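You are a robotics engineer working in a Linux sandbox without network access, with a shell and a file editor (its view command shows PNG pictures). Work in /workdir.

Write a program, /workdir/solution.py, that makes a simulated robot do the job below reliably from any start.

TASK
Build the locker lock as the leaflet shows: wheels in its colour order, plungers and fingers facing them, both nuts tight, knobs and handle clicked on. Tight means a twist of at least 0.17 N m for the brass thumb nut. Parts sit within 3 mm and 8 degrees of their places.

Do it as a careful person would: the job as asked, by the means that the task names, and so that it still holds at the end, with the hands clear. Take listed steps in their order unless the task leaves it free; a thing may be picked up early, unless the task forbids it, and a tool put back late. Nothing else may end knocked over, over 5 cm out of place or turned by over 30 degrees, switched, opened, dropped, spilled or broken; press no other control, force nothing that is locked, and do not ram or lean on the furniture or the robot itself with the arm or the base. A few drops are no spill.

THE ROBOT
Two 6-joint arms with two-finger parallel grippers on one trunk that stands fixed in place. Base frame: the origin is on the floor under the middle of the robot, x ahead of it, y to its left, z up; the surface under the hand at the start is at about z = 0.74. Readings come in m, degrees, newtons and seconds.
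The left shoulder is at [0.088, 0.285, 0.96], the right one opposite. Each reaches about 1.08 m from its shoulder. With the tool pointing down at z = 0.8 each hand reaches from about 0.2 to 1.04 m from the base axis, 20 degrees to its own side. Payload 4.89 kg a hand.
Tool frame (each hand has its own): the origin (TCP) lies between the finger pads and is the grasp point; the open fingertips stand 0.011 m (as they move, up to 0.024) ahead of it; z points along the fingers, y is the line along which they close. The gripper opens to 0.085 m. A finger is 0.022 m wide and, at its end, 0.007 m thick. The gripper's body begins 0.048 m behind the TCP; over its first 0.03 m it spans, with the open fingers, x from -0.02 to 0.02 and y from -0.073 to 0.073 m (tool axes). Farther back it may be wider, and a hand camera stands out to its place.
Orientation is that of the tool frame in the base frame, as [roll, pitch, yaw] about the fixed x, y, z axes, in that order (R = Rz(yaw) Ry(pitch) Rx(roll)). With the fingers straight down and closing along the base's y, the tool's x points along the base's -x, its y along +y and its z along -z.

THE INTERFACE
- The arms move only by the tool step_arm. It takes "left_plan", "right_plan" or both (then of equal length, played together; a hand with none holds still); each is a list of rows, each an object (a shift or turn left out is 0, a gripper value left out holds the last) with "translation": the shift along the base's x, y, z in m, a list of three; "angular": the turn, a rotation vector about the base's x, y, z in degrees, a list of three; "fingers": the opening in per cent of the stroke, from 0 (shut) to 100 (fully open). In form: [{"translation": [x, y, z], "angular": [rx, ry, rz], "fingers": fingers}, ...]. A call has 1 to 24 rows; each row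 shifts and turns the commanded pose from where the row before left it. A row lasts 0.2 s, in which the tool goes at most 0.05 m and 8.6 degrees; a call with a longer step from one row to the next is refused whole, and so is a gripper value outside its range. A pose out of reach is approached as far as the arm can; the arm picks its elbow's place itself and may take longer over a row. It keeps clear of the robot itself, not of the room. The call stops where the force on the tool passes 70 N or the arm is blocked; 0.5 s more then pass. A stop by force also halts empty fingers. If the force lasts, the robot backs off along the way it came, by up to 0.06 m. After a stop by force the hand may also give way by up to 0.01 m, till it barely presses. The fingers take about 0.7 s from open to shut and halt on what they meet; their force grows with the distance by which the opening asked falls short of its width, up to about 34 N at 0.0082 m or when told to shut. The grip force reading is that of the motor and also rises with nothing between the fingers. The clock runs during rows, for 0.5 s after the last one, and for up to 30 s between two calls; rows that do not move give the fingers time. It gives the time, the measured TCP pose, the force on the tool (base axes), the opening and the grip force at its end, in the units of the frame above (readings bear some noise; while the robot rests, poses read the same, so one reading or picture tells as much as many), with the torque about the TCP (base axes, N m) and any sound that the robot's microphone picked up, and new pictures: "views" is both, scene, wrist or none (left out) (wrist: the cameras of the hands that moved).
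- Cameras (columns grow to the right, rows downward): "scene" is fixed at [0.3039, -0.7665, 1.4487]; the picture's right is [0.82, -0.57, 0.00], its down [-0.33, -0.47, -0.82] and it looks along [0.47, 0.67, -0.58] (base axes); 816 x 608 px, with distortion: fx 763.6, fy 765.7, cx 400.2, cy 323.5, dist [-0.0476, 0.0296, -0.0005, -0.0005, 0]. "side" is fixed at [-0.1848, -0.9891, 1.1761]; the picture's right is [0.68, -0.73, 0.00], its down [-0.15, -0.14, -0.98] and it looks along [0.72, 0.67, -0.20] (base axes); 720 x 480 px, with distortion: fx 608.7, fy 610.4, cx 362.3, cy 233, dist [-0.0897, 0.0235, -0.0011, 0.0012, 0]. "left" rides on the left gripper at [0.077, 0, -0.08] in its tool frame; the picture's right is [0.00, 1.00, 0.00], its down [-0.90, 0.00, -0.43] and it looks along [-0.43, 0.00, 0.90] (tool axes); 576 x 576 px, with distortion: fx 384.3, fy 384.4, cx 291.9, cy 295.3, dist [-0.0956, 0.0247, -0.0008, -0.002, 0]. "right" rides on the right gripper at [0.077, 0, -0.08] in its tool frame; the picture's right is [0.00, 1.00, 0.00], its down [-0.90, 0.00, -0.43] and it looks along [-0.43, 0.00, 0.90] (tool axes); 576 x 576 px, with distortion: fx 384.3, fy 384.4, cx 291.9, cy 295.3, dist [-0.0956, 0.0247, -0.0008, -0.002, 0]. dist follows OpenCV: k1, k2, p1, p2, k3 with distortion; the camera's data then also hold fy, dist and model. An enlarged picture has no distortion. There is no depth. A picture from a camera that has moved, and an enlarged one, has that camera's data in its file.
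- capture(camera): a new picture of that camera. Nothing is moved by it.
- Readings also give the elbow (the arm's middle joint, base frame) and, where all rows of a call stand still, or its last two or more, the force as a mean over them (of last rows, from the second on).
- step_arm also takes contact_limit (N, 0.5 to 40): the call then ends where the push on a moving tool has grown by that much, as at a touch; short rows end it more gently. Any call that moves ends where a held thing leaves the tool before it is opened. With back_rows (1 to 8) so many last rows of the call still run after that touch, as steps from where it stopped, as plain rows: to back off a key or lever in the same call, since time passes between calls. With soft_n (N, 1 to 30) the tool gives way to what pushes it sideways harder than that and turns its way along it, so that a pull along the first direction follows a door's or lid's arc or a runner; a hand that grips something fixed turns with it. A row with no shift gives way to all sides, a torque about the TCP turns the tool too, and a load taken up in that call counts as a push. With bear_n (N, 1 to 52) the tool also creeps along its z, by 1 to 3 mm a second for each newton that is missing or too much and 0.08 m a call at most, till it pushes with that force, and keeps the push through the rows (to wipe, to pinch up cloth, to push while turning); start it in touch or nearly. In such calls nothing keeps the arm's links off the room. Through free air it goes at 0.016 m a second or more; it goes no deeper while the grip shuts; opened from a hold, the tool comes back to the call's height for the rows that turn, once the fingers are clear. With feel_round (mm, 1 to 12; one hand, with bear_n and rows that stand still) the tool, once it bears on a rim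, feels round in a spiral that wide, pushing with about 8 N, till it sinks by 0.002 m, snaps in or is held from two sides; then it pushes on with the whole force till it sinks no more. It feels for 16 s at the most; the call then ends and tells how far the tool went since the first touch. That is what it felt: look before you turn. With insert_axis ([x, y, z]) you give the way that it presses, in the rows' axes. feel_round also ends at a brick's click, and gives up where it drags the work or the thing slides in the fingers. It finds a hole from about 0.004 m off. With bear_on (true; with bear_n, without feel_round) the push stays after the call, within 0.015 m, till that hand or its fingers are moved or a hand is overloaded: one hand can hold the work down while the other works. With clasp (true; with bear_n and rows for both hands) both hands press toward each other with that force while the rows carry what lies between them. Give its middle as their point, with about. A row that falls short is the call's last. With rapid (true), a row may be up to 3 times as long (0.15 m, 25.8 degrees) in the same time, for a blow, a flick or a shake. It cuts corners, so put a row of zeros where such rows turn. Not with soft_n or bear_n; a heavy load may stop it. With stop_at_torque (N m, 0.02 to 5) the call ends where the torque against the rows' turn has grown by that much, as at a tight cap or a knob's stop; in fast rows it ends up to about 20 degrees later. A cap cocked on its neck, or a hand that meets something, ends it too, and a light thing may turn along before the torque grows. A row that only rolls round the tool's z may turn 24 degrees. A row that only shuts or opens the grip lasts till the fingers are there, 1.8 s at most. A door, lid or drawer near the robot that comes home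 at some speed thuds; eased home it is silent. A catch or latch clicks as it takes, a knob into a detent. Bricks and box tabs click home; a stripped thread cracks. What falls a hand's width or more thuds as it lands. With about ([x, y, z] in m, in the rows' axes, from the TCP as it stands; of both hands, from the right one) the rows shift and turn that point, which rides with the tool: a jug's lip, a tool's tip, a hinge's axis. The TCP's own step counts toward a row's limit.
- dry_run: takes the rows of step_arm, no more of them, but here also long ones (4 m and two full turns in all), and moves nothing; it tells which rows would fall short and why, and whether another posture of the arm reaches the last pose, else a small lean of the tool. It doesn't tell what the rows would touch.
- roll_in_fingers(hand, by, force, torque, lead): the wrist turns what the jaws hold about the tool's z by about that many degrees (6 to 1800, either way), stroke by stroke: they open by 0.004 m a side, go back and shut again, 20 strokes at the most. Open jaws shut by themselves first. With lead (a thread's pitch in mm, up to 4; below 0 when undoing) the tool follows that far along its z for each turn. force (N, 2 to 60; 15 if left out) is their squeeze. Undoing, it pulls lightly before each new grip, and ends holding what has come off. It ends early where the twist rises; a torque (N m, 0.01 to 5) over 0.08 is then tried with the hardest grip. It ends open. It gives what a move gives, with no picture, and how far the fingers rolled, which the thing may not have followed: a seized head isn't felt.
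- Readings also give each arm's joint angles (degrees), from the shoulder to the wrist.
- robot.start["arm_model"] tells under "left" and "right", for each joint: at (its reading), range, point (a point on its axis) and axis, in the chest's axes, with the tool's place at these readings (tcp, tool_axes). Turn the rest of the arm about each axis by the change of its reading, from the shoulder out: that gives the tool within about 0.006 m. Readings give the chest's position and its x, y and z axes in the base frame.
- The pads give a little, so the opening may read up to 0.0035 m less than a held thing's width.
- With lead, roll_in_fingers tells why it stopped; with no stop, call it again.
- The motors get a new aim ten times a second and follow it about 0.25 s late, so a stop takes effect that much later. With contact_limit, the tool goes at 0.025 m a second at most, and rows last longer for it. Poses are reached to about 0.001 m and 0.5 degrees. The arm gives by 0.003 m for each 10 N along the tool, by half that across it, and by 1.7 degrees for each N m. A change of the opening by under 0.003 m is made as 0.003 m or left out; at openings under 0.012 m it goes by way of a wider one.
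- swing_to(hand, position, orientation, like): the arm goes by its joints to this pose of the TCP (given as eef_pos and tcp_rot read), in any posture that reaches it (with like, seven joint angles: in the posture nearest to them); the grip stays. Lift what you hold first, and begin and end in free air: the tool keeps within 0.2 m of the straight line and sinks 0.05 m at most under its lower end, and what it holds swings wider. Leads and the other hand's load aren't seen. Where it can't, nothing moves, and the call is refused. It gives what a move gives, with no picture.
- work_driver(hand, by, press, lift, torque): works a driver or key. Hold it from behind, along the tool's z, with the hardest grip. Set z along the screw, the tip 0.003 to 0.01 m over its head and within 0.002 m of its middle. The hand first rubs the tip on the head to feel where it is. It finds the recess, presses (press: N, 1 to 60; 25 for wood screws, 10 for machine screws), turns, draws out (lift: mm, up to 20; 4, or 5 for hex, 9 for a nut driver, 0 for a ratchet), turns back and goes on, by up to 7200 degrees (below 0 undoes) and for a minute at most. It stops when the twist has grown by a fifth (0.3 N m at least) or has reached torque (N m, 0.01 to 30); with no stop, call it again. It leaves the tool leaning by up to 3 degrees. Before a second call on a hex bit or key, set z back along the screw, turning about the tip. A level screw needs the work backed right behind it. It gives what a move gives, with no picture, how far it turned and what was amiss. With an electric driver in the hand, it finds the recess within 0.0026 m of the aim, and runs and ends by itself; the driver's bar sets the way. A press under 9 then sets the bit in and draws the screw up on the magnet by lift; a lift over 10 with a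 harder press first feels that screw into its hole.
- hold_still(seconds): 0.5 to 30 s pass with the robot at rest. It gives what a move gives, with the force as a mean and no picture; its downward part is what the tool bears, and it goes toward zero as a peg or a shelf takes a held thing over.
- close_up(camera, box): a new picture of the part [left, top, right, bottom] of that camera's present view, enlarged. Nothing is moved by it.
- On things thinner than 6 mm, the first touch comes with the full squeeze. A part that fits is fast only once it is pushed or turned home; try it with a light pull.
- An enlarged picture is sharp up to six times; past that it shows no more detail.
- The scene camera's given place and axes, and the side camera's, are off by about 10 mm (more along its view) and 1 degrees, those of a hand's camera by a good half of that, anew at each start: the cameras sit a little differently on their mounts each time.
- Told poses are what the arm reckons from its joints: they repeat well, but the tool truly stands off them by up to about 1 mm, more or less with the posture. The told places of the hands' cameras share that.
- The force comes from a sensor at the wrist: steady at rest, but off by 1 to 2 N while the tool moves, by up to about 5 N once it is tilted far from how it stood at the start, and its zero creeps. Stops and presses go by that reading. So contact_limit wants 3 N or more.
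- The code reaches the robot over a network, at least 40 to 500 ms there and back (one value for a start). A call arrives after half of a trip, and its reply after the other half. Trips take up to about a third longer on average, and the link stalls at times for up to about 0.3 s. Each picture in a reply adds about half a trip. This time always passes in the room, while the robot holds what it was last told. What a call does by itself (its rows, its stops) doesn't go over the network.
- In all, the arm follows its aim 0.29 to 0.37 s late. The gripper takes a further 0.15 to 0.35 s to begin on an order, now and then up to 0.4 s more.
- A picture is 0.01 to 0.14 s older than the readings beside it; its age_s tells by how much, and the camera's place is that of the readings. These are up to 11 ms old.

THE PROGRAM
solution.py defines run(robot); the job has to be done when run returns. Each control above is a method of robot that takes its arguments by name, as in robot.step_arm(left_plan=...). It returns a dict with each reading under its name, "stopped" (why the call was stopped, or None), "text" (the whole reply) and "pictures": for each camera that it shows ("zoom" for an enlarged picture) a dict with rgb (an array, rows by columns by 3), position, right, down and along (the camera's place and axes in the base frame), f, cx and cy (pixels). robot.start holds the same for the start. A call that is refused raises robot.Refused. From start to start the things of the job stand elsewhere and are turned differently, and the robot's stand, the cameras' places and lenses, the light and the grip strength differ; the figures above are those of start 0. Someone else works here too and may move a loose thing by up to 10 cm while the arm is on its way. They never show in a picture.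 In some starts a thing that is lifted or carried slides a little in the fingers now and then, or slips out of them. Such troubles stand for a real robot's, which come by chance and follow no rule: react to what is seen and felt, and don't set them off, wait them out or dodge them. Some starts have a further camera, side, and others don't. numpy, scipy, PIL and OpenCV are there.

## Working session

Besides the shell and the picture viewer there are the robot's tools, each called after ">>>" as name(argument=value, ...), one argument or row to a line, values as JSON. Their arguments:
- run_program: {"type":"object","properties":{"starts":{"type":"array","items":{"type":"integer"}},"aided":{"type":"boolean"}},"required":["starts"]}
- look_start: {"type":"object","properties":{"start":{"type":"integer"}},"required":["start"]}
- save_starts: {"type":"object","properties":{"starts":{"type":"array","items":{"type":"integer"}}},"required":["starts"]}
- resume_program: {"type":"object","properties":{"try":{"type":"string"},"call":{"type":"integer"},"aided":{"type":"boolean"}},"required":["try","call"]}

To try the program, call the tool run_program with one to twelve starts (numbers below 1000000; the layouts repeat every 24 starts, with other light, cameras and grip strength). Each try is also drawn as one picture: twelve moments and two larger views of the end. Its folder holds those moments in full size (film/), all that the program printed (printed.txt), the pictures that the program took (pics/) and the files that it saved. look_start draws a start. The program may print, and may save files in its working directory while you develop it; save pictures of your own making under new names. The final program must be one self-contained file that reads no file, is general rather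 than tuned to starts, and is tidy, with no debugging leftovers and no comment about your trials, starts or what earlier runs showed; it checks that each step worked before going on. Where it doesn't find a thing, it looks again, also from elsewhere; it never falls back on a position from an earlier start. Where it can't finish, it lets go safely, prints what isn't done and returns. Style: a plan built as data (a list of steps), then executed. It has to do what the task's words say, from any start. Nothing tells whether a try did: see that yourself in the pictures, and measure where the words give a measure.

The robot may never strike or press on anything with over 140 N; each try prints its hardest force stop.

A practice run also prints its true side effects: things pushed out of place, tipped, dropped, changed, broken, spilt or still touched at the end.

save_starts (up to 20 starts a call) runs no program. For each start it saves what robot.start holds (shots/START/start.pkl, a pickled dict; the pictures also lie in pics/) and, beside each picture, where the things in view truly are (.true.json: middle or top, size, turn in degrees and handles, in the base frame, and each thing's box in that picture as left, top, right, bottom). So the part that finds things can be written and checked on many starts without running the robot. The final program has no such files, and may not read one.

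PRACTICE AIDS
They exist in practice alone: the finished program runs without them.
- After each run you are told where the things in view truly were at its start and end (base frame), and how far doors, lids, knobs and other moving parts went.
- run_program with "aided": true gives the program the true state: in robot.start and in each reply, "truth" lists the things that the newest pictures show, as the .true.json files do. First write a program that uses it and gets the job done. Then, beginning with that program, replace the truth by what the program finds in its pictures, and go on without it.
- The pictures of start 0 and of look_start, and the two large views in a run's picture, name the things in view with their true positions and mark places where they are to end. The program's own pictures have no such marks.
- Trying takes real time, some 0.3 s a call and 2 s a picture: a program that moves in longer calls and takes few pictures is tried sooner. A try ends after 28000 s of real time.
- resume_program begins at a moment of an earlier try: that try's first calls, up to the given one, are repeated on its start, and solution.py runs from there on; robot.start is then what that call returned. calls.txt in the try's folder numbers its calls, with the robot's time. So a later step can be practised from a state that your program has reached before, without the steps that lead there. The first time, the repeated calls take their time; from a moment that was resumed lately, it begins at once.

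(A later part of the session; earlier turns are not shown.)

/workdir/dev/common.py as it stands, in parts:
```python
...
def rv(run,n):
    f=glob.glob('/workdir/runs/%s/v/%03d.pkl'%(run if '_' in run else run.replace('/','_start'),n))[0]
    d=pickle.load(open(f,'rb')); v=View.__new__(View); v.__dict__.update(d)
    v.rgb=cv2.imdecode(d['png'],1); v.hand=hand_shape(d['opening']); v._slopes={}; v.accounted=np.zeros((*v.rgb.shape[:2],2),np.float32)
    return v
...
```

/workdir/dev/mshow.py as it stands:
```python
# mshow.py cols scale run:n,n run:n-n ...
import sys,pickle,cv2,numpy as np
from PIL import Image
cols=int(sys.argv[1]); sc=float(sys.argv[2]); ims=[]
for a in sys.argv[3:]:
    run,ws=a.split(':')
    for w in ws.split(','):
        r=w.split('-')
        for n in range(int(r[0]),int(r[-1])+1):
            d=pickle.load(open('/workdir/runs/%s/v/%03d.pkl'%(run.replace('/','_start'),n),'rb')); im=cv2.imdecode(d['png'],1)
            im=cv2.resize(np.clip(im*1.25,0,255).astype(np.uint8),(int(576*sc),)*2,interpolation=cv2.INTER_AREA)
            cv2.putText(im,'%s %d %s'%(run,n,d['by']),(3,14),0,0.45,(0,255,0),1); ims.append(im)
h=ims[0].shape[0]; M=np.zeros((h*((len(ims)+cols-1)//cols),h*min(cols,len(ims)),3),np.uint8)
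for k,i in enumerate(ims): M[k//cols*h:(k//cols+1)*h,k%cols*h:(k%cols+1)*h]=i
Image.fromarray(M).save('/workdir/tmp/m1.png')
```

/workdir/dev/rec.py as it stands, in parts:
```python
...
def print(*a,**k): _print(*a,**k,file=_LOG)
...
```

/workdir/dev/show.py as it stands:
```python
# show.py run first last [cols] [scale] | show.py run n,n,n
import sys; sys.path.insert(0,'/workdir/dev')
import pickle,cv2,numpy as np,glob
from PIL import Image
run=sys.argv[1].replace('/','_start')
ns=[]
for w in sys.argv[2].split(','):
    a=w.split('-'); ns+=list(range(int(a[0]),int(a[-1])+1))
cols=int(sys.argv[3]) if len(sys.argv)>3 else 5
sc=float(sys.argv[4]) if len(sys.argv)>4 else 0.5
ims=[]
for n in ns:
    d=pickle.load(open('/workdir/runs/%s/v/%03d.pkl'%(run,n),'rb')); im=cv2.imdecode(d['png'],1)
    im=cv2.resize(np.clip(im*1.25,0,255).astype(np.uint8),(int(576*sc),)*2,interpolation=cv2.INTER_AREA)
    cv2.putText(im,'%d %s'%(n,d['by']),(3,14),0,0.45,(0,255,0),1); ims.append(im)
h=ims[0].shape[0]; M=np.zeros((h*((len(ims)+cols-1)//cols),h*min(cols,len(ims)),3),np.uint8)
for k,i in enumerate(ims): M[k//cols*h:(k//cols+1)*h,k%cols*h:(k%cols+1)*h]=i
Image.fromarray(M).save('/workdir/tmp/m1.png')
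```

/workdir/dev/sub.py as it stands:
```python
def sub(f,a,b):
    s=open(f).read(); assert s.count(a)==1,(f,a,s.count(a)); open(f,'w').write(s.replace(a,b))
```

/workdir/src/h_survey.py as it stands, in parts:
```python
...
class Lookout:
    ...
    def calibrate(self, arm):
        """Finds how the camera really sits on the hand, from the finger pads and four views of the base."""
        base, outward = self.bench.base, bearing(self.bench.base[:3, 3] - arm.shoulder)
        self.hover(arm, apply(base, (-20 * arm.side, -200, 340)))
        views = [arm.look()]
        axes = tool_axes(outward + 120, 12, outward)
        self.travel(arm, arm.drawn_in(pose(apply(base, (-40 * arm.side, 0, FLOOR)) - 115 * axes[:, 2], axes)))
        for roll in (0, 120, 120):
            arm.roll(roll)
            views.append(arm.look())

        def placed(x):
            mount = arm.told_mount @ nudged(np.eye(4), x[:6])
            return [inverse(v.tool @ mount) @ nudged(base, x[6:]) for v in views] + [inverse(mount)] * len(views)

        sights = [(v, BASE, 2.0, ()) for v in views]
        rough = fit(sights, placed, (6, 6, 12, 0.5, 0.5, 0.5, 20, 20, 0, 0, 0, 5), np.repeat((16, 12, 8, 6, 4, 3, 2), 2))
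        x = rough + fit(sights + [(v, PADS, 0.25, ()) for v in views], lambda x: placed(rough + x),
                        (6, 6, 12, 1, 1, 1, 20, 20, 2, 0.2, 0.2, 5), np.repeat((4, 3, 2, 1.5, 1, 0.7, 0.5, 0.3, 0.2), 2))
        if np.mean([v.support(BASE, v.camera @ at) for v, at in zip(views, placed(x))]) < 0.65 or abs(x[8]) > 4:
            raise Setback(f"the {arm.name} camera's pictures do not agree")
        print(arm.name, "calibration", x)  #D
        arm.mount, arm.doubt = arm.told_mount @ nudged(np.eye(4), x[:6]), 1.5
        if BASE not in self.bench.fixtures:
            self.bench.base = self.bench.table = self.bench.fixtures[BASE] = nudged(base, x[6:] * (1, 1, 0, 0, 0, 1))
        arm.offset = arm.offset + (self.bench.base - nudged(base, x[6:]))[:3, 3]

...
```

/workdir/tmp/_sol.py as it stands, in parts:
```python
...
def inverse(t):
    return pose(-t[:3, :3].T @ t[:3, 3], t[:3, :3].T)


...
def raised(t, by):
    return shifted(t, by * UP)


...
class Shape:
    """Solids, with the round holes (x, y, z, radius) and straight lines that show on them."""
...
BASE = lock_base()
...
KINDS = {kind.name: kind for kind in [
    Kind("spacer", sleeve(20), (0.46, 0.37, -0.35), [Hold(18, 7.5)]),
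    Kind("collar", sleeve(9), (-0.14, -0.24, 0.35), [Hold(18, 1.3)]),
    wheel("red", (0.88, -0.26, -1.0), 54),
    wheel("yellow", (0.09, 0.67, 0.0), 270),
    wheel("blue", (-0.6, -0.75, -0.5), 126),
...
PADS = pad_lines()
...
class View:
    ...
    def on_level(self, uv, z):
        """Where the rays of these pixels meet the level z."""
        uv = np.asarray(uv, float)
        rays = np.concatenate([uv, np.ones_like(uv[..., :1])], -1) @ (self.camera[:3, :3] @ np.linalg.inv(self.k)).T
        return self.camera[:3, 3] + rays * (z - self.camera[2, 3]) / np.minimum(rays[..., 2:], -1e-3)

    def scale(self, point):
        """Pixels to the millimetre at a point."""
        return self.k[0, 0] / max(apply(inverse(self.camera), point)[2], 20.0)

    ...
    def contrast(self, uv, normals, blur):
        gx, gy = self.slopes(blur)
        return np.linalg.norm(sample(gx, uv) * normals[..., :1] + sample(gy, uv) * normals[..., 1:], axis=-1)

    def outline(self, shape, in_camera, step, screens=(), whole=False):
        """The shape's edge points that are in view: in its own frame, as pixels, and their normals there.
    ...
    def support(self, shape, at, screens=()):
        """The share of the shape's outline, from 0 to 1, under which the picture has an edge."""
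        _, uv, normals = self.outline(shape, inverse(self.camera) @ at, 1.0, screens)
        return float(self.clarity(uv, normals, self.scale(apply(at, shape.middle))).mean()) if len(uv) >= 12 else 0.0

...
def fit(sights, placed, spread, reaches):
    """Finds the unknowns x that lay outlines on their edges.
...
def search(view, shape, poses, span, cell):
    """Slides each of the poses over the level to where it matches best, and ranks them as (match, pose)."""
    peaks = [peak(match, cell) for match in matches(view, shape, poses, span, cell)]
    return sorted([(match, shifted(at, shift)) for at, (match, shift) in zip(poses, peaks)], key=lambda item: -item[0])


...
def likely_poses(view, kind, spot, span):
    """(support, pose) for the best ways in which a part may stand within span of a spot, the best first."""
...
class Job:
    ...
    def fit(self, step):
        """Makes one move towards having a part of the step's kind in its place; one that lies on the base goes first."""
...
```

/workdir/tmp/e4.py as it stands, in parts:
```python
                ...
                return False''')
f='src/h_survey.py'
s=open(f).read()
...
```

```bash
cd /workdir/dev; sed -i '/st=pickle.load/d' c2.py; export OMP_NUM_THREADS=1; (timeout 570 python3 c2.py 0 > ../tmp/a.txt 2>&1 & timeout 570 python3 c2.py 1 > ../tmp/b.txt 2>&1; wait); cat ../tmp/a.txt ../tmp/b.txt | sed -E 's/ +/ /g; s/(\.[0-9])[0-9]* \]/\1]/g'
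```

```text
015_start0 2 [-0.94 0.92 -8.32] init err [ 1.29 1.17 -0.59 -0.38 -1.4] [0.87 0.85 0.81 0.85] 0.84 [-0.59 -0.04 -0.27] 4s
015_start1 2 [16.42 1.45 16.11] init err [ 0.42 -0.87 -0.09 0.42 -0.4] [0.82 0.87 0.79 0.85] 0.83 [-1.19 -0.08 -0.42] 4s
015_start10 2 [-6.27 -0.74 9.69] init err [ 2.23 -0.64 -2.4 -0.16 -1.2] [0.85 0.85 0.85 0.84] 0.84 [-0.36 0.03 -0.15] 4s
015_start11 2 [ 4.44 0.67 -10.26] init err [ 2.97 5.58 -2.7 0.04 -1.43] [0.87 0.85 0.79 0.84] 0.84 [-0.02 0.01 -0.14] 4s
015_start2 2 [-12.68 -9.06 -4.76] init err [-0.9 -0.35 -5.92 0.38 -1.21] [0.85 0.83 0.85 0.84] 0.84 [-0.42 -0.03 -0.23] 4s
015_start3 2 [ 3.11 8.32 -22.56] init err [-0.24 -0.33 -1.13 -0.32 0.14] [0.81 0.83 0.79 0.83] 0.82 [-0.35 -0.03 -0.09] 4s
015_start4 2 [ -7.14 4.72 -23.57] init err [ 1.63 -1.64 -2.72 0.58 -0.38] [0.83 0.8 0.81 0.81] 0.81 [-0.37 0.04 0.12] 4s
015_start5 2 [ 8.82 -4.67 -7.57] init err [ 0.65 5.96 -3.49 1.16 -2.13] [0.82 0.83 0.76 0.81] 0.81 [-0.26 -0.05 0.01] 4s
015_start6 2 [-1.18 3.86 17.49] init err [-1.4 -0.64 -5.98 0.47 -0.5] [0.86 0.81 0.81 0.81] 0.82 [-0.73 -0.03 0.01] 4s
015_start7 2 [15.74 -2.72 7.55] init err [-1.28 3.26 -3.31 0.61 -0.34] [0.84 0.85 0.81 0.82] 0.83 [-0.63 -0.09 0.06] 4s
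015_start8 2 [-5.42 -5.95 -1.05] init err [-1.08 -2.51 -1. 0.48 -0.39] [0.86 0.83 0.83 0.84] 0.84 [-0.38 -0.14 -0.27] 4s
015_start9 2 [-2.63 -9.23 0.25] init err [-4.34 4.94 -2.41 -0.06 -1.57] [0.85 0.86 0.84 0.85] 0.85 [-0.48 0.05 -0.14] 4s
017_start12 2 [-2.01 2.51 24.74] init err [ 2.01 0.87 -1.59 0.19 -1.03] [0.87 0.85 0.83 0.83] 0.84 [-0.8 -0.18 -0.12] 4s
017_start13 2 [-2.19 0.35 15.42] init err [-1.94 -3.38 -4.82 1.1 -0. ] [0.87 0.85 0.82 0.83] 0.84 [-0.18 -0.11 -0.27] 4s
017_start14 2 [-11.42 -6.39 -13.97] init err [-2.47 -0.04 0.96 0.07 -0.27] [0.86 0.81 0.81 0.83] 0.83 [ 0.56 -0.07 0.04] 4s
017_start15 2 [ 1.41 7.3 -7.96] init err [ 1.44 1.21 -3.8 0.78 -1.19] [0.82 0.82 0.81 0.8] 0.81 [-0.48 0.02 -0.02] 4s
017_start16 2 [-7.55 0.37 3.78] init err [ 3.09 6.48 -2.65 0.13 -1.97] [0.84 0.84 0.81 0.83] 0.83 [ 0.06 0.07 -0.03] 4s
017_start17 2 [-5.59 3.44 -2.05] init err [ 0.25 -2.32 -3.3 0.96 -1.95] [0.84 0.86 0.83 0.82] 0.84 [0.83 0.15 0.08] 4s
017_start18 2 [-0.03 4.3 11.14] init err [-0.24 11.05 -0.95 -1.11 -0.68] [0.82 0.79 0.78 0.81] 0.80 [-0.56 -0.15 0.08] 4s
017_start19 2 [3.29 6.84 9.25] init err [-3.14 -2.8 -1.09 0.77 0.07] [0.86 0.82 0.85 0.83] 0.84 [-0.54 0.02 -0.17] 4s
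017_start20 2 [ -8.86 2.5 -11.26] init err [-4.83 0.56 -5.21 0.58 -0.95] [0.83 0.81 0.79 0.81] 0.81 [-0.2 -0.18 0.14] 4s
017_start21 2 [ -7.52 6.37 -10.46] init err [ 1.1 3.51 -0.65 -0.1 -0.64] [0.82 0.81 0.79 0.81] 0.81 [-0.14 -0.05 0.13] 4s
017_start22 2 [ 0.17 -5.39 7.92] init err [ 3.54 1.81 -1.81 1.24 -1.68] [0.86 0.82 0.82 0.85] 0.84 [ 0.18 0.19 -0.04] 4s
017_start23 2 [-0.35 5.46 16.64] init err [-1.41 5.66 -1.68 0.08 -0.2] [0.82 0.82 0.81 0.82] 0.82 [-0.66 0.06 0.2] 4s
020_start108 2 [ 4.37 -5.39 15.17] init err [-3.05 3.14 -2.81 -3.47 -0.74] [0.87 0.85 0.83 0.86] 0.85 [-0.2 -0.11 -0.36] 4s
020_start109 2 [-8.42 -4.17 -7.45] init err [-0.9 -7.86 -0.81 1.1 -0.39] [0.86 0.81 0.84 0.86] 0.84 [-0.62 -0.01 -0.21] 4s
020_start110 2 [ -8.77 7.68 -13.34] init err [ 0.51 1.63 -1.92 0.06 -1.19] [0.85 0.84 0.76 0.84] 0.82 [ 0.07 -0.23 -0.21] 4s
020_start111 2 [-6.72 0.79 -5.44] init err [-0.22 0.5 -3.68 1.34 -0.51] [0.85 0.84 0.8 0.8] 0.82 [-0.58 -0.17 -0.13] 4s
020_start112 2 [ -2.39 7.79 -15.3] init err [ 2.68 -3.51 -0.35 1.3 -1.31] [0.78 0.82 0.79 0.82] 0.80 [-0.45 -0.04 0.11] 4s
020_start113 2 [-11.73 -4.04 20.02] init err [ 0.87 7.4 -0.99 -1.36 -0.95] [0.84 0.85 0.83 0.85] 0.84 [-0.59 -0. 0.05] 4s
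020_start114 2 [ 9.65 -13.83 -12.45] init err [ 1.21 2.19 -3.22 1.26 -2.21] [0.83 0.84 0.75 0.8] 0.80 [-0.32 -0.09 0.15] 4s
020_start115 2 [-5.26 -9.6 14.12] init err [-2.99 -0.49 -1.26 0.42 0.21] [0.86 0.84 0.84 0.87] 0.85 [-0.15 -0.05 -0.26] 4s
020_start116 2 [ 5.73 3.3 12.64] init err [ 2.31 0.39 -8.94 0.11 0.46] [0.88 0.85 0.85 0.84] 0.85 [-0.16 0.18 -0.43] 4s
020_start117 2 [-11.18 7.64 -4.69] init err [-0.2 3.83 -3.62 0.83 -2.24] [0.85 0.81 0.78 0.82] 0.81 [-0.11 -0.24 -0.05] 4s
020_start118 2 [-1.13 8.95 16.7] init err [ 0.92 3.24 -3.21 0.67 -1.48] [0.82 0.83 0.77 0.85] 0.82 [-0.38 0.09 -0.02] 4s
020_start119 2 [ 5.27 -1.23 5.8] init err [-3.68 3.33 -0.99 -0.13 -0.07] [0.85 0.82 0.83 0.8] 0.82 [-0.41 -0.2 -0.09] 4s
015_start0 6 [-2.37 -5.68 -4.4] init err [-2.71 -1.6 -1.47 0.15 0.52] [0.88 0.84 0.81 0.85] 0.85 [-0.49 -0.03 -0.15] 4s
015_start1 6 [5.15 1.2 6.26] init err [-0.08 2.19 -0.68 0.6 0.42] [0.85 0.84 0.81 0.83] 0.83 [-0.16 -0.08 0.04] 4s
015_start10 6 [19.02 13.16 2.38] init err [-1.43 -1.66 -0.73 0.23 -0.62] [0.83 0.85 0.75 0.83] 0.82 [ 0.09 -0.04 -0.06] 4s
015_start11 6 [ 3.49 11.55 -2.23] init err [ 3.2 2.1 -1.35 1.37 0.43] [0.81 0.81 0.78 0.82] 0.80 [-0.09 0.05 0.05] 4s
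015_start2 6 [-4.1 -6.23 -4.26] init err [-1.14 -0.26 -2.94 -0.15 1.25] [0.87 0.85 0.85 0.86] 0.86 [-1.84 0.03 -0.12] 4s
015_start3 6 [-0.4 -2.06 12.75] init err [-0.25 -1.06 -2.44 0.75 1.44] [0.86 0.8 0.83 0.84] 0.83 [-0.01 0.05 -0.13] 4s
015_start4 6 [ 5.73 -5.21 -3.27] init err [ 1.82 3.8 -1.65 0.11 1.34] [0.84 0.8 0.83 0.79] 0.81 [-0.6 0.11 -0.02] 4s
015_start5 6 [-6.25 -4.73 8.29] init err [ 0.04 2.4 -1.72 0.15 2.08] [0.87 0.81 0.84 0.84] 0.84 [-0.77 -0.03 -0.25] 4s
015_start6 6 [ 1.1 -0.18 18.52] init err [3.07 2.14 0.22 0.15 1.51] [0.87 0.83 0.84 0.87] 0.85 [-0.24 -0.04 -0.29] 4s
015_start7 6 [-12.27 0.9 8.97] init err [ 0.31 2.07 -3.63 -1.12 0.92] [0.85 0.84 0.83 0.86] 0.84 [-0.4 0.11 -0.11] 4s
015_start8 6 [-11.65 10.75 31.69] init err [-6.31 2.51 -2.1 0.9 1.67] [0.81 0.85 0.81 0.82] 0.82 [ 0.09 -0.15 -0.21] 4s
015_start9 6 [ 2.86 -1.93 2.26] init err [ 1.15 -1.16 0.18 1.91 0.95] [0.84 0.82 0.81 0.82] 0.82 [ 0.72 -0.06 -0.19] 4s
017_start12 6 [-3.63 2.92 2.95] init err [-0.68 2.18 -2.49 -0.06 1.28] [0.88 0.82 0.83 0.84] 0.84 [-0.13 -0.07 -0.25] 4s
017_start13 6 [ 7.97 -1.1 27.86] init err [-2.77 2.8 -3.38 -0.19 1.33] [0.85 0.84 0.86 0.83] 0.85 [-2.12 -0.03 -0.1] 4s
017_start14 6 [4.15 0.87 0.94] init err [-0.1 3.33 -4.94 0.01 -0.03] [0.86 0.83 0.81 0.83] 0.83 [-0.07 0.05 0.03] 4s
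017_start15 6 [-3.57 -0.8 12.12] init err [-1.3 8.24 -1.3 0.63 1.44] [0.85 0.84 0.79 0.82] 0.83 [ 0.09 0.06 -0.04] 4s
017_start16 6 [-6.69 19. -0.29] init err [-2.02 -3.48 -1.99 1.26 1.23] [0.81 0.82 0.79 0.82] 0.81 [ 0.06 -0.05 -0.2] 4s
017_start17 6 [ 4.88 0.51 16.4] init err [ 2.1 7.09 -3.24 0.86 0.64] [0.84 0.82 0.81 0.82] 0.82 [-0.05 0.09 0.14] 4s
017_start18 6 [3.1 1.43 4.33] init err [ 1.44 -0.23 0.18 -0.02 0.53] [0.86 0.85 0.8 0.83] 0.83 [ 1.03 0.06 -0.16] 4s
017_start19 6 [ 7.87 5.37 -4.72] init err [ 1.94 3.87 -0.88 0.62 1.04] [0.83 0.84 0.81 0.83] 0.83 [-0.73 0.04 -0.17] 4s
017_start20 6 [-0.61 1.28 -2.62] init err [-4.52 -2.31 -4.1 1.68 1.23] [0.84 0.79 0.82 0.82] 0.82 [ 0.1 -0.02 0.15] 4s
017_start21 6 [-1.79 5.25 -8.78] init err [ 2.94 -0.11 -2.53 1.24 0.72] [0.83 0.81 0.79 0.8] 0.81 [0.9 0.05 0.11] 4s
017_start22 6 [-0.36 9.53 -0.36] init err [-1.33 1.64 -2.1 1.51 2.03] [0.83 0.86 0.82 0.84] 0.84 [-0.83 0.09 -0.11] 4s
017_start23 6 [-6.25 0.4 23.08] init err [-1.37 2.45 -0.4 -0.08 1.67] [0.85 0.84 0.84 0.84] 0.84 [-0.01 -0.02 -0.05] 4s
020_start108 6 [ 9.73 1.62 11.38] init err [-0.4 3.42 -1.27 -0.18 -0.15] [0.85 0.82 0.8 0.83] 0.82 [-0.23 0.05 -0. ] 4s
020_start109 6 [4.14 1.07 6.27] init err [-0.51 -1.51 -2.49 0.98 0.5] [0.87 0.87 0.81 0.85] 0.85 [ 0.07 -0.01 -0.12] 4s
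020_start110 6 [4.5 5.66 4.71] init err [ 3.57 0.71 -3.61 0.02 0.63] [0.83 0.82 0.78 0.82] 0.81 [ 0.16 -0.08 -0.05] 4s
020_start111 6 [ 1.68 7.27 11.96] init err [-0.09 1.46 -3.81 -0.23 -0.81] [0.83 0.83 0.8 0.81] 0.82 [-0.64 -0.28 -0.03] 4s
020_start112 6 [ -3.13 -11.1 29.72] init err [ 3.52 6.64 -1.16 -5.18 0.6] [0.87 0.85 0.84 0.82] 0.85 [-0.01 0.07 -0.03] 4s
020_start113 6 [ 3.87 -6.21 0. ] init err [-1.61 -1.86 -4.09 1.62 1.04] [0.85 0.8 0.83 0.83] 0.83 [-0.64 0.04 -0.02] 4s
020_start114 6 [-4.82 -6.98 9.56] init err [-0.15 1.32 -4.47 -0.27 0.66] [0.87 0.83 0.83 0.84] 0.84 [ 0.47 0.14 -0.11] 4s
020_start115 6 [ 3.58 -9.6 17.52] init err [-1.15 -0.82 -4.74 0.94 0.36] [0.86 0.84 0.82 0.84] 0.84 [-0.7 0.13 0.11] 4s
020_start116 6 [6.33 1.36 1.28] init err [-1.08 5.48 -3.96 -0.48 1.75] [0.86 0.85 0.85 0.84] 0.85 [-0.07 0.01 -0.3] 4s
020_start117 6 [-1.17 -1.56 11.29] init err [ 3.62 3.68 -4.33 -0.21 -0.21] [0.86 0.85 0.82 0.83] 0.84 [-0.21 -0.02 0.23] 4s
020_start118 6 [-0.97 8.88 16.84] init err [ 2.2 2.05 0.12 -0.46 -0.78] [0.81 0.81 0.79 0.83] 0.81 [-0.69 0.09 -0.04] 4s
020_start119 6 [ 8.35 -7.29 -11.23] init err [-1.54 -0.85 1.47 0.82 1.03] [0.85 0.83 0.84 0.8] 0.83 [ 0. -0.06 -0.04] 4s
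```

```bash
cd /workdir/dev; cat sub.py; python3 - <<'E'
from sub import sub
sub('h_survey.py','''        sights = [(v, BASE, 2.0, ()) for v in views]
        rough = fit(sights, placed, (6, 6, 12, 0.5, 0.5, 0.5, 20, 20, 0, 0, 0, 5), np.repeat((16, 12, 8, 6, 4, 3, 2), 2))
        x = rough + fit(sights + [(v, PADS, 0.25, ()) for v in views], lambda x: placed(rough + x),
                        (6, 6, 12, 1, 1, 1, 20, 20, 2, 0.2, 0.2, 5), np.repeat((4, 3, 2, 1.5, 1, 0.7, 0.5, 0.3, 0.2), 2))
        if np.mean([v.support(BASE, v.camera @ at) for v, at in zip(views, placed(x))]) < 0.65 or abs(x[8]) > 4:
''','''        def seeming_shift(view):
            found = [search(view, BASE, [raised(base, z)], 50, 2.5)[0] for z in range(-28, 29, 7)]
            return (max(found, key=lambda item: item[0])[1] - base)[:3, 3]

        x, sights = np.zeros(12), [(v, BASE, 2.0, ()) for v in views]
        effects = np.vstack([np.c_[-v.camera[:3, :3], np.eye(3, 2)] for v in views])
        x[[0, 1, 2, 6, 7]] = np.linalg.lstsq(effects, np.concatenate([seeming_shift(v) for v in views]), rcond=None)[0]
        x += fit(sights, lambda more: placed(x + more), (6, 6, 12, 0.5, 0.5, 0.5, 20, 20, 0, 0, 0, 5), np.repeat((8, 6, 4, 3, 2), 2))
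        x += fit(sights + [(v, PADS, 0.25, ()) for v in views], lambda more: placed(x + more),
                 (6, 6, 12, 1, 1, 1, 20, 20, 2, 0.2, 0.2, 5), np.repeat((4, 3, 2, 1.5, 1, 0.7, 0.5, 0.3, 0.2), 2))
        if min(v.support(BASE, v.camera @ at) for v, at in zip(views, placed(x))) < 0.62 or abs(x[8]) > 4:
''')
E
cd ..; grep -n "view\|examine\|MOVE nut\|SETBACK\|screwed" runs/020_start117/log.txt | sed -n '/MOVE nut/,$p' | cut -c1-100 | sed -n 1,75p | tr '\n' ';' | sed -E 's/[0-9]+: +//g; s/ +/ /g'; echo; grep -i "heard\|sound" runs/020_start117/log.txt | sed -E 's/.*(t=[0-9.]+).*(heard.*)/\1 \2/' | cut -c1-150 | head -40
```

```text
def sub(f,a,b):
    s=open(f).read(); assert s.count(a)==1,(f,a,s.count(a)); open(f,'w').write(s.replace(a,b))
1003:MOVE nut left 5.12937421476569e-07 screw 0.0 33.8 ;view 190 by confirm;view 191 by take;1017:SETBACK the left arm did not get where it was sent;view 192 by haunts;view 193 by haunts;view 194 by examine;view 195 by examine;view 196 by examine;examine nut [779.73 193.67 750. ] 28 0.9693557621657329 [779.7 193.79 745.8 ] 1.70754729250;1041:MOVE nut left 2.2988440247841702e-07 screw 0.0 33.8 ;view 197 by confirm;view 198 by take;view 199 by has_slid;view 200 by true_arm;view 201 by screw;screwed False 4.0 2.890134546175318;view 202 by screw;screwed False 1.5 0.5949321578264062;view 203 by screw;screwed True 1.5 -0.10409886559227743;view 204 by inspect;1081:MOVE nut right 3.579314748644057e-06 screw 0.0 33.8 ;view 205 by confirm;view 206 by take;1095:SETBACK the right arm did not get where it was sent;view 207 by haunts;view 208 by haunts;view 209 by examine;view 210 by examine;view 211 by examine;examine nut [ 789.05 -241.89 750. ] 28 0.9597688576324175 [ 789.32 -242.48 745.8 ] 0.0 -12;1119:MOVE nut right 4.5297036538572715e-06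 screw 0.0 33.8 ;view 212 by confirm;view 213 by take;view 214 by has_slid;view 215 by true_arm;view 216 by screw;screwed False 2.0 4.951287983124985;view 217 by screw;screwed False 1.5 4.450994514693889;view 218 by screw;screwed False 2.0 3.9553404524208418;view 219 by screw;screwed False 2.5 5.947007534591535;view 220 by screw;screwed False 2.5 6.448008597507396;1162:SETBACK a nut does not run down tight;view 221 by haunts;view 222 by haunts;view 223 by examine;view 224 by examine;view 225 by examine;examine nut [ 850.08 -156.16 776. ] 58 0.9563982013892928 [ 849.13 -169.09 795.14] 0.0 -13;1187:MOVE nut right 3.3210842492901564 None 41.99999999999997 32 rough;view 226 by confirm;view 227 by haunts;view 228 by haunts;view 229 by examine;view 230 by examine;view 231 by examine;examine nut [ 718.38 -222.22 750. ] 28 0.9609873522152143 [ 719.1 -223.13 745.8 ] 0.0 25.;1227:MOVE nut right 0.011768264518639089 screw 0.0 33.8 ;view 232 by confirm;view 233 by take;view 234 by has_slid;view 235 by true_arm;view 236 by screw;screwed False 1.0 6.384064623552945;view 237 by screw;screwed False 2.5 6.591097333243397;view 238 by screw;screwed False 3.0 9.591707318040449;view 239 by screw;screwed False 3.5 9.891097333243465;Traceback (most recent call last):
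  File "<stdin>", line 2, in <module>
  File "/workdir/dev/sub.py", line 2, in sub
    s=open(f).read(); assert s.count(a)==1,(f,a,s.count(a)); open(f,'w').write(s.replace(a,b))
      ~~~~^^^
FileNotFoundError: [Errno 2] No such file or directory: 'h_survey.py'
```

```bash
cd /workdir/dev; cat > sub.py <<'E'
import os
def sub(f,a,b):
    if not os.path.exists(f): f='/workdir/src/'+f
    s=open(f).read(); assert s.count(a)==1,(f,a,s.count(a)); open(f,'w').write(s.replace(a,b))
E
python3 - <<'E'
from sub import sub
sub('h_survey.py','''        sights = [(v, BASE, 2.0, ()) for v in views]
        rough = fit(sights, placed, (6, 6, 12, 0.5, 0.5, 0.5, 20, 20, 0, 0, 0, 5), np.repeat((16, 12, 8, 6, 4, 3, 2), 2))
        x = rough + fit(sights + [(v, PADS, 0.25, ()) for v in views], lambda x: placed(rough + x),
                        (6, 6, 12, 1, 1, 1, 20, 20, 2, 0.2, 0.2, 5), np.repeat((4, 3, 2, 1.5, 1, 0.7, 0.5, 0.3, 0.2), 2))
        if np.mean([v.support(BASE, v.camera @ at) for v, at in zip(views, placed(x))]) < 0.65 or abs(x[8]) > 4:
''','''        def seeming_shift(view):
            found = [search(view, BASE, [raised(base, z)], 50, 2.5)[0] for z in range(-28, 29, 7)]
            return (max(found, key=lambda item: item[0])[1] - base)[:3, 3]

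        x, sights = np.zeros(12), [(v, BASE, 2.0, ()) for v in views]
        effects = np.vstack([np.c_[-v.camera[:3, :3], np.eye(3, 2)] for v in views])
        x[[0, 1, 2, 6, 7]] = np.linalg.lstsq(effects, np.concatenate([seeming_shift(v) for v in views]), rcond=None)[0]
        x += fit(sights, lambda more: placed(x + more), (6, 6, 12, 0.5, 0.5, 0.5, 20, 20, 0, 0, 0, 5), np.repeat((8, 6, 4, 3, 2), 2))
        x += fit(sights + [(v, PADS, 0.25, ()) for v in views], lambda more: placed(x + more),
                 (6, 6, 12, 1, 1, 1, 20, 20, 2, 0.2, 0.2, 5), np.repeat((4, 3, 2, 1.5, 1, 0.7, 0.5, 0.3, 0.2), 2))
        if min(v.support(BASE, v.camera @ at) for v, at in zip(views, placed(x))) < 0.62 or abs(x[8]) > 4:
''')
E
cd ..; python3 dev/show.py 020/117 205,206,212,213,197,198,209,210,201,203,216,217 4 0.75
```

```text
(no output)
```

View /workdir/tmp/m1.png

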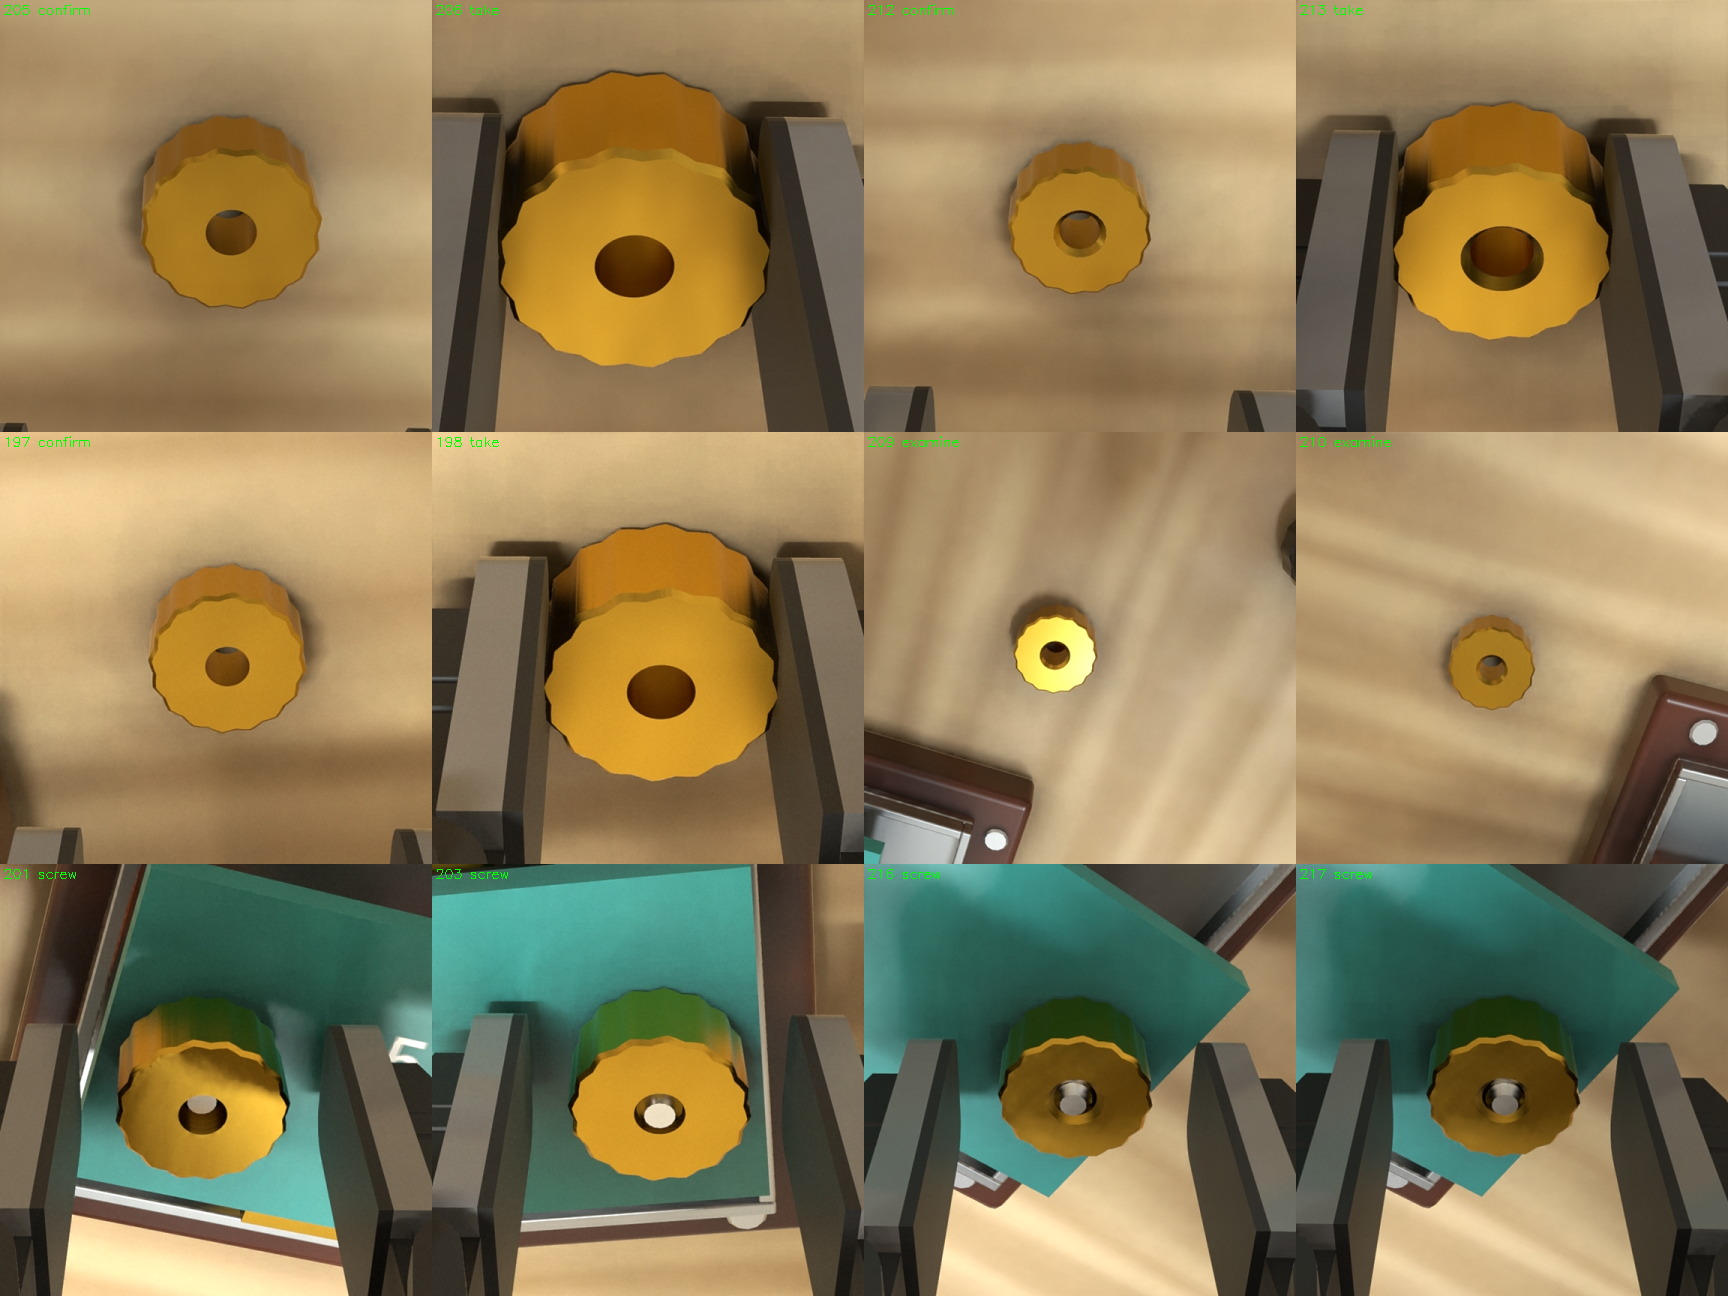

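```bash
cd /workdir; for s in 113 116 117; do echo $s; grep "view.*take\|MOVE spacer\|MOVE collar\|MOVE red" runs/020_start$s/log.txt | sed '/MOVE red/,$d' | awk '{ if ($1=="MOVE") printf "%s/%s/%s ", $2,$5,$8; else printf "v%s; ", $2}'; echo; done; cd dev; python3 - <<'E'
import pickle,glob
for f in sorted(glob.glob('../runs/01[5-9]_start*/v/*.pkl')):
    d=pickle.load(open(f,'rb'))
    if d['by'] in('take',) and d['truth']:
        tr=d['truth']; tr=tr if isinstance(tr,list) else tr.get('things',tr)
        for t in tr:
            if t.get('tilt',0)>150:
                import numpy as np
                if np.linalg.norm(np.array(t['centre'][:2])*1000-d['tool'][:2,3])<25: print(f,t['name'],t['tilt'])
E
```

```text
113
spacer/seat/ v53; spacer/seat/ v60; spacer/seat/ v67; spacer/None/rough spacer/seat/ v78; collar/seat/ v83; collar/seat/ v90; collar/seat/ v95; collar/None/ v100; collar/seat/ v104; 
116
spacer/seat/ v46; spacer/seat/ v51; collar/seat/ v56; collar/seat/ v61; collar/seat/ v66; collar/None/rough collar/seat/ v79; 
117
spacer/seat/ v53; spacer/seat/ spacer/seat/ v64; collar/seat/ v69; collar/seat/ v74; collar/seat/ v79; collar/None/rough collar/seat/ v92; collar/None/rough collar/seat/ v108; 
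../runs/017_start16/v/097.pkl white collar 180
../runs/017_start16/v/213.pkl white collar 180
../runs/017_start22/v/062.pkl orange spacer 180
../runs/017_start23/v/088.pkl white collar 180
```

```bash
cd /workdir; python3 dev/mshow.py 4 0.62 017/16:97,213 017/23:88 020/116:56 017/22:62 020/113:53,78 020/117:108; cd dev; cat > n1.py <<'E'
from common import *
# radial profile of edges on the nut's upper face
for run,ns in (('020/117',(205,206,197,198,212,213,232,233,209,210,211,194,195,196)),):
  for n in ns:
    v=rv(run,n); c=v.on_level(np.array(v.rgb.shape[:2])/2,746)
    sup,at=likely_poses(v,KINDS['nut'],(*c[:2],740),12)[0]
    out=[]
    for r in np.arange(2.8,5.3,0.2):
        sh=Shape([],[(0,0,11.6,r)],[((0,0,0),(0,0,0.01))])
        _,uv,no=v.outline(sh,inverse(v.camera)@at,0.4)
        out.append(v.contrast(uv,no,1.0).mean())
    print(n,v.by,'%.2f'%sup,'%.1f'%v.scale(c),np.array(out))
E
python3 n1.py
```

```text
205 confirm 0.90 9.8 [0.08 0.12 0.43 0.85 0.17 0.03 0.01 0.01 0.01 0.01 0.01 0.01 0.01]
206 take 0.91 15.0 [0.03 0.05 0.25 1.47 0.1  0.01 0.01 0.01 0.01 0.01 0.01 0.01 0.01]
197 confirm 0.93 8.6 [0.11 0.16 0.6  0.93 0.21 0.05 0.01 0.02 0.02 0.01 0.02 0.02 0.01]
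198 take 0.87 13.1 [0.06 0.07 0.57 1.41 0.11 0.02 0.01 0.01 0.01 0.02 0.01 0.01 0.01]
212 confirm 0.89 7.8 [0.24 0.26 0.19 0.13 0.22 0.35 0.28 0.41 0.84 0.37 0.07 0.02 0.01]
213 take 0.82 12.1 [0.1  0.07 0.08 0.1  0.08 0.09 0.12 0.35 1.38 0.3  0.03 0.01 0.01]
232 confirm 0.89 8.5 [0.21 0.26 0.19 0.12 0.17 0.28 0.2  0.37 0.76 0.27 0.05 0.01 0.01]
233 take 0.77 13.3 [0.09 0.07 0.08 0.1  0.09 0.1  0.13 0.49 0.95 0.42 0.03 0.01 0.01]
209 examine 0.95 4.6 [0.28 0.34 0.31 0.27 0.29 0.4  1.03 1.74 1.75 1.09 0.39 0.09 0.04]
210 examine 0.90 4.8 [0.11 0.12 0.16 0.23 0.32 0.36 0.32 0.47 0.67 0.52 0.24 0.07 0.04]
211 examine 0.94 4.9 [0.18 0.19 0.2  0.25 0.31 0.33 0.27 0.35 0.5  0.4  0.19 0.06 0.03]
194 examine 0.97 4.5 [0.69 1.52 2.13 1.94 1.14 0.42 0.09 0.03 0.02 0.02 0.02 0.02 0.02]
195 examine 0.96 4.7 [0.16 0.36 0.6  0.64 0.42 0.2  0.09 0.04 0.02 0.02 0.01 0.01 0.01]
196 examine 0.96 4.8 [0.18 0.41 0.7  0.72 0.45 0.19 0.09 0.04 0.02 0.01 0.01 0.02 0.01]
```

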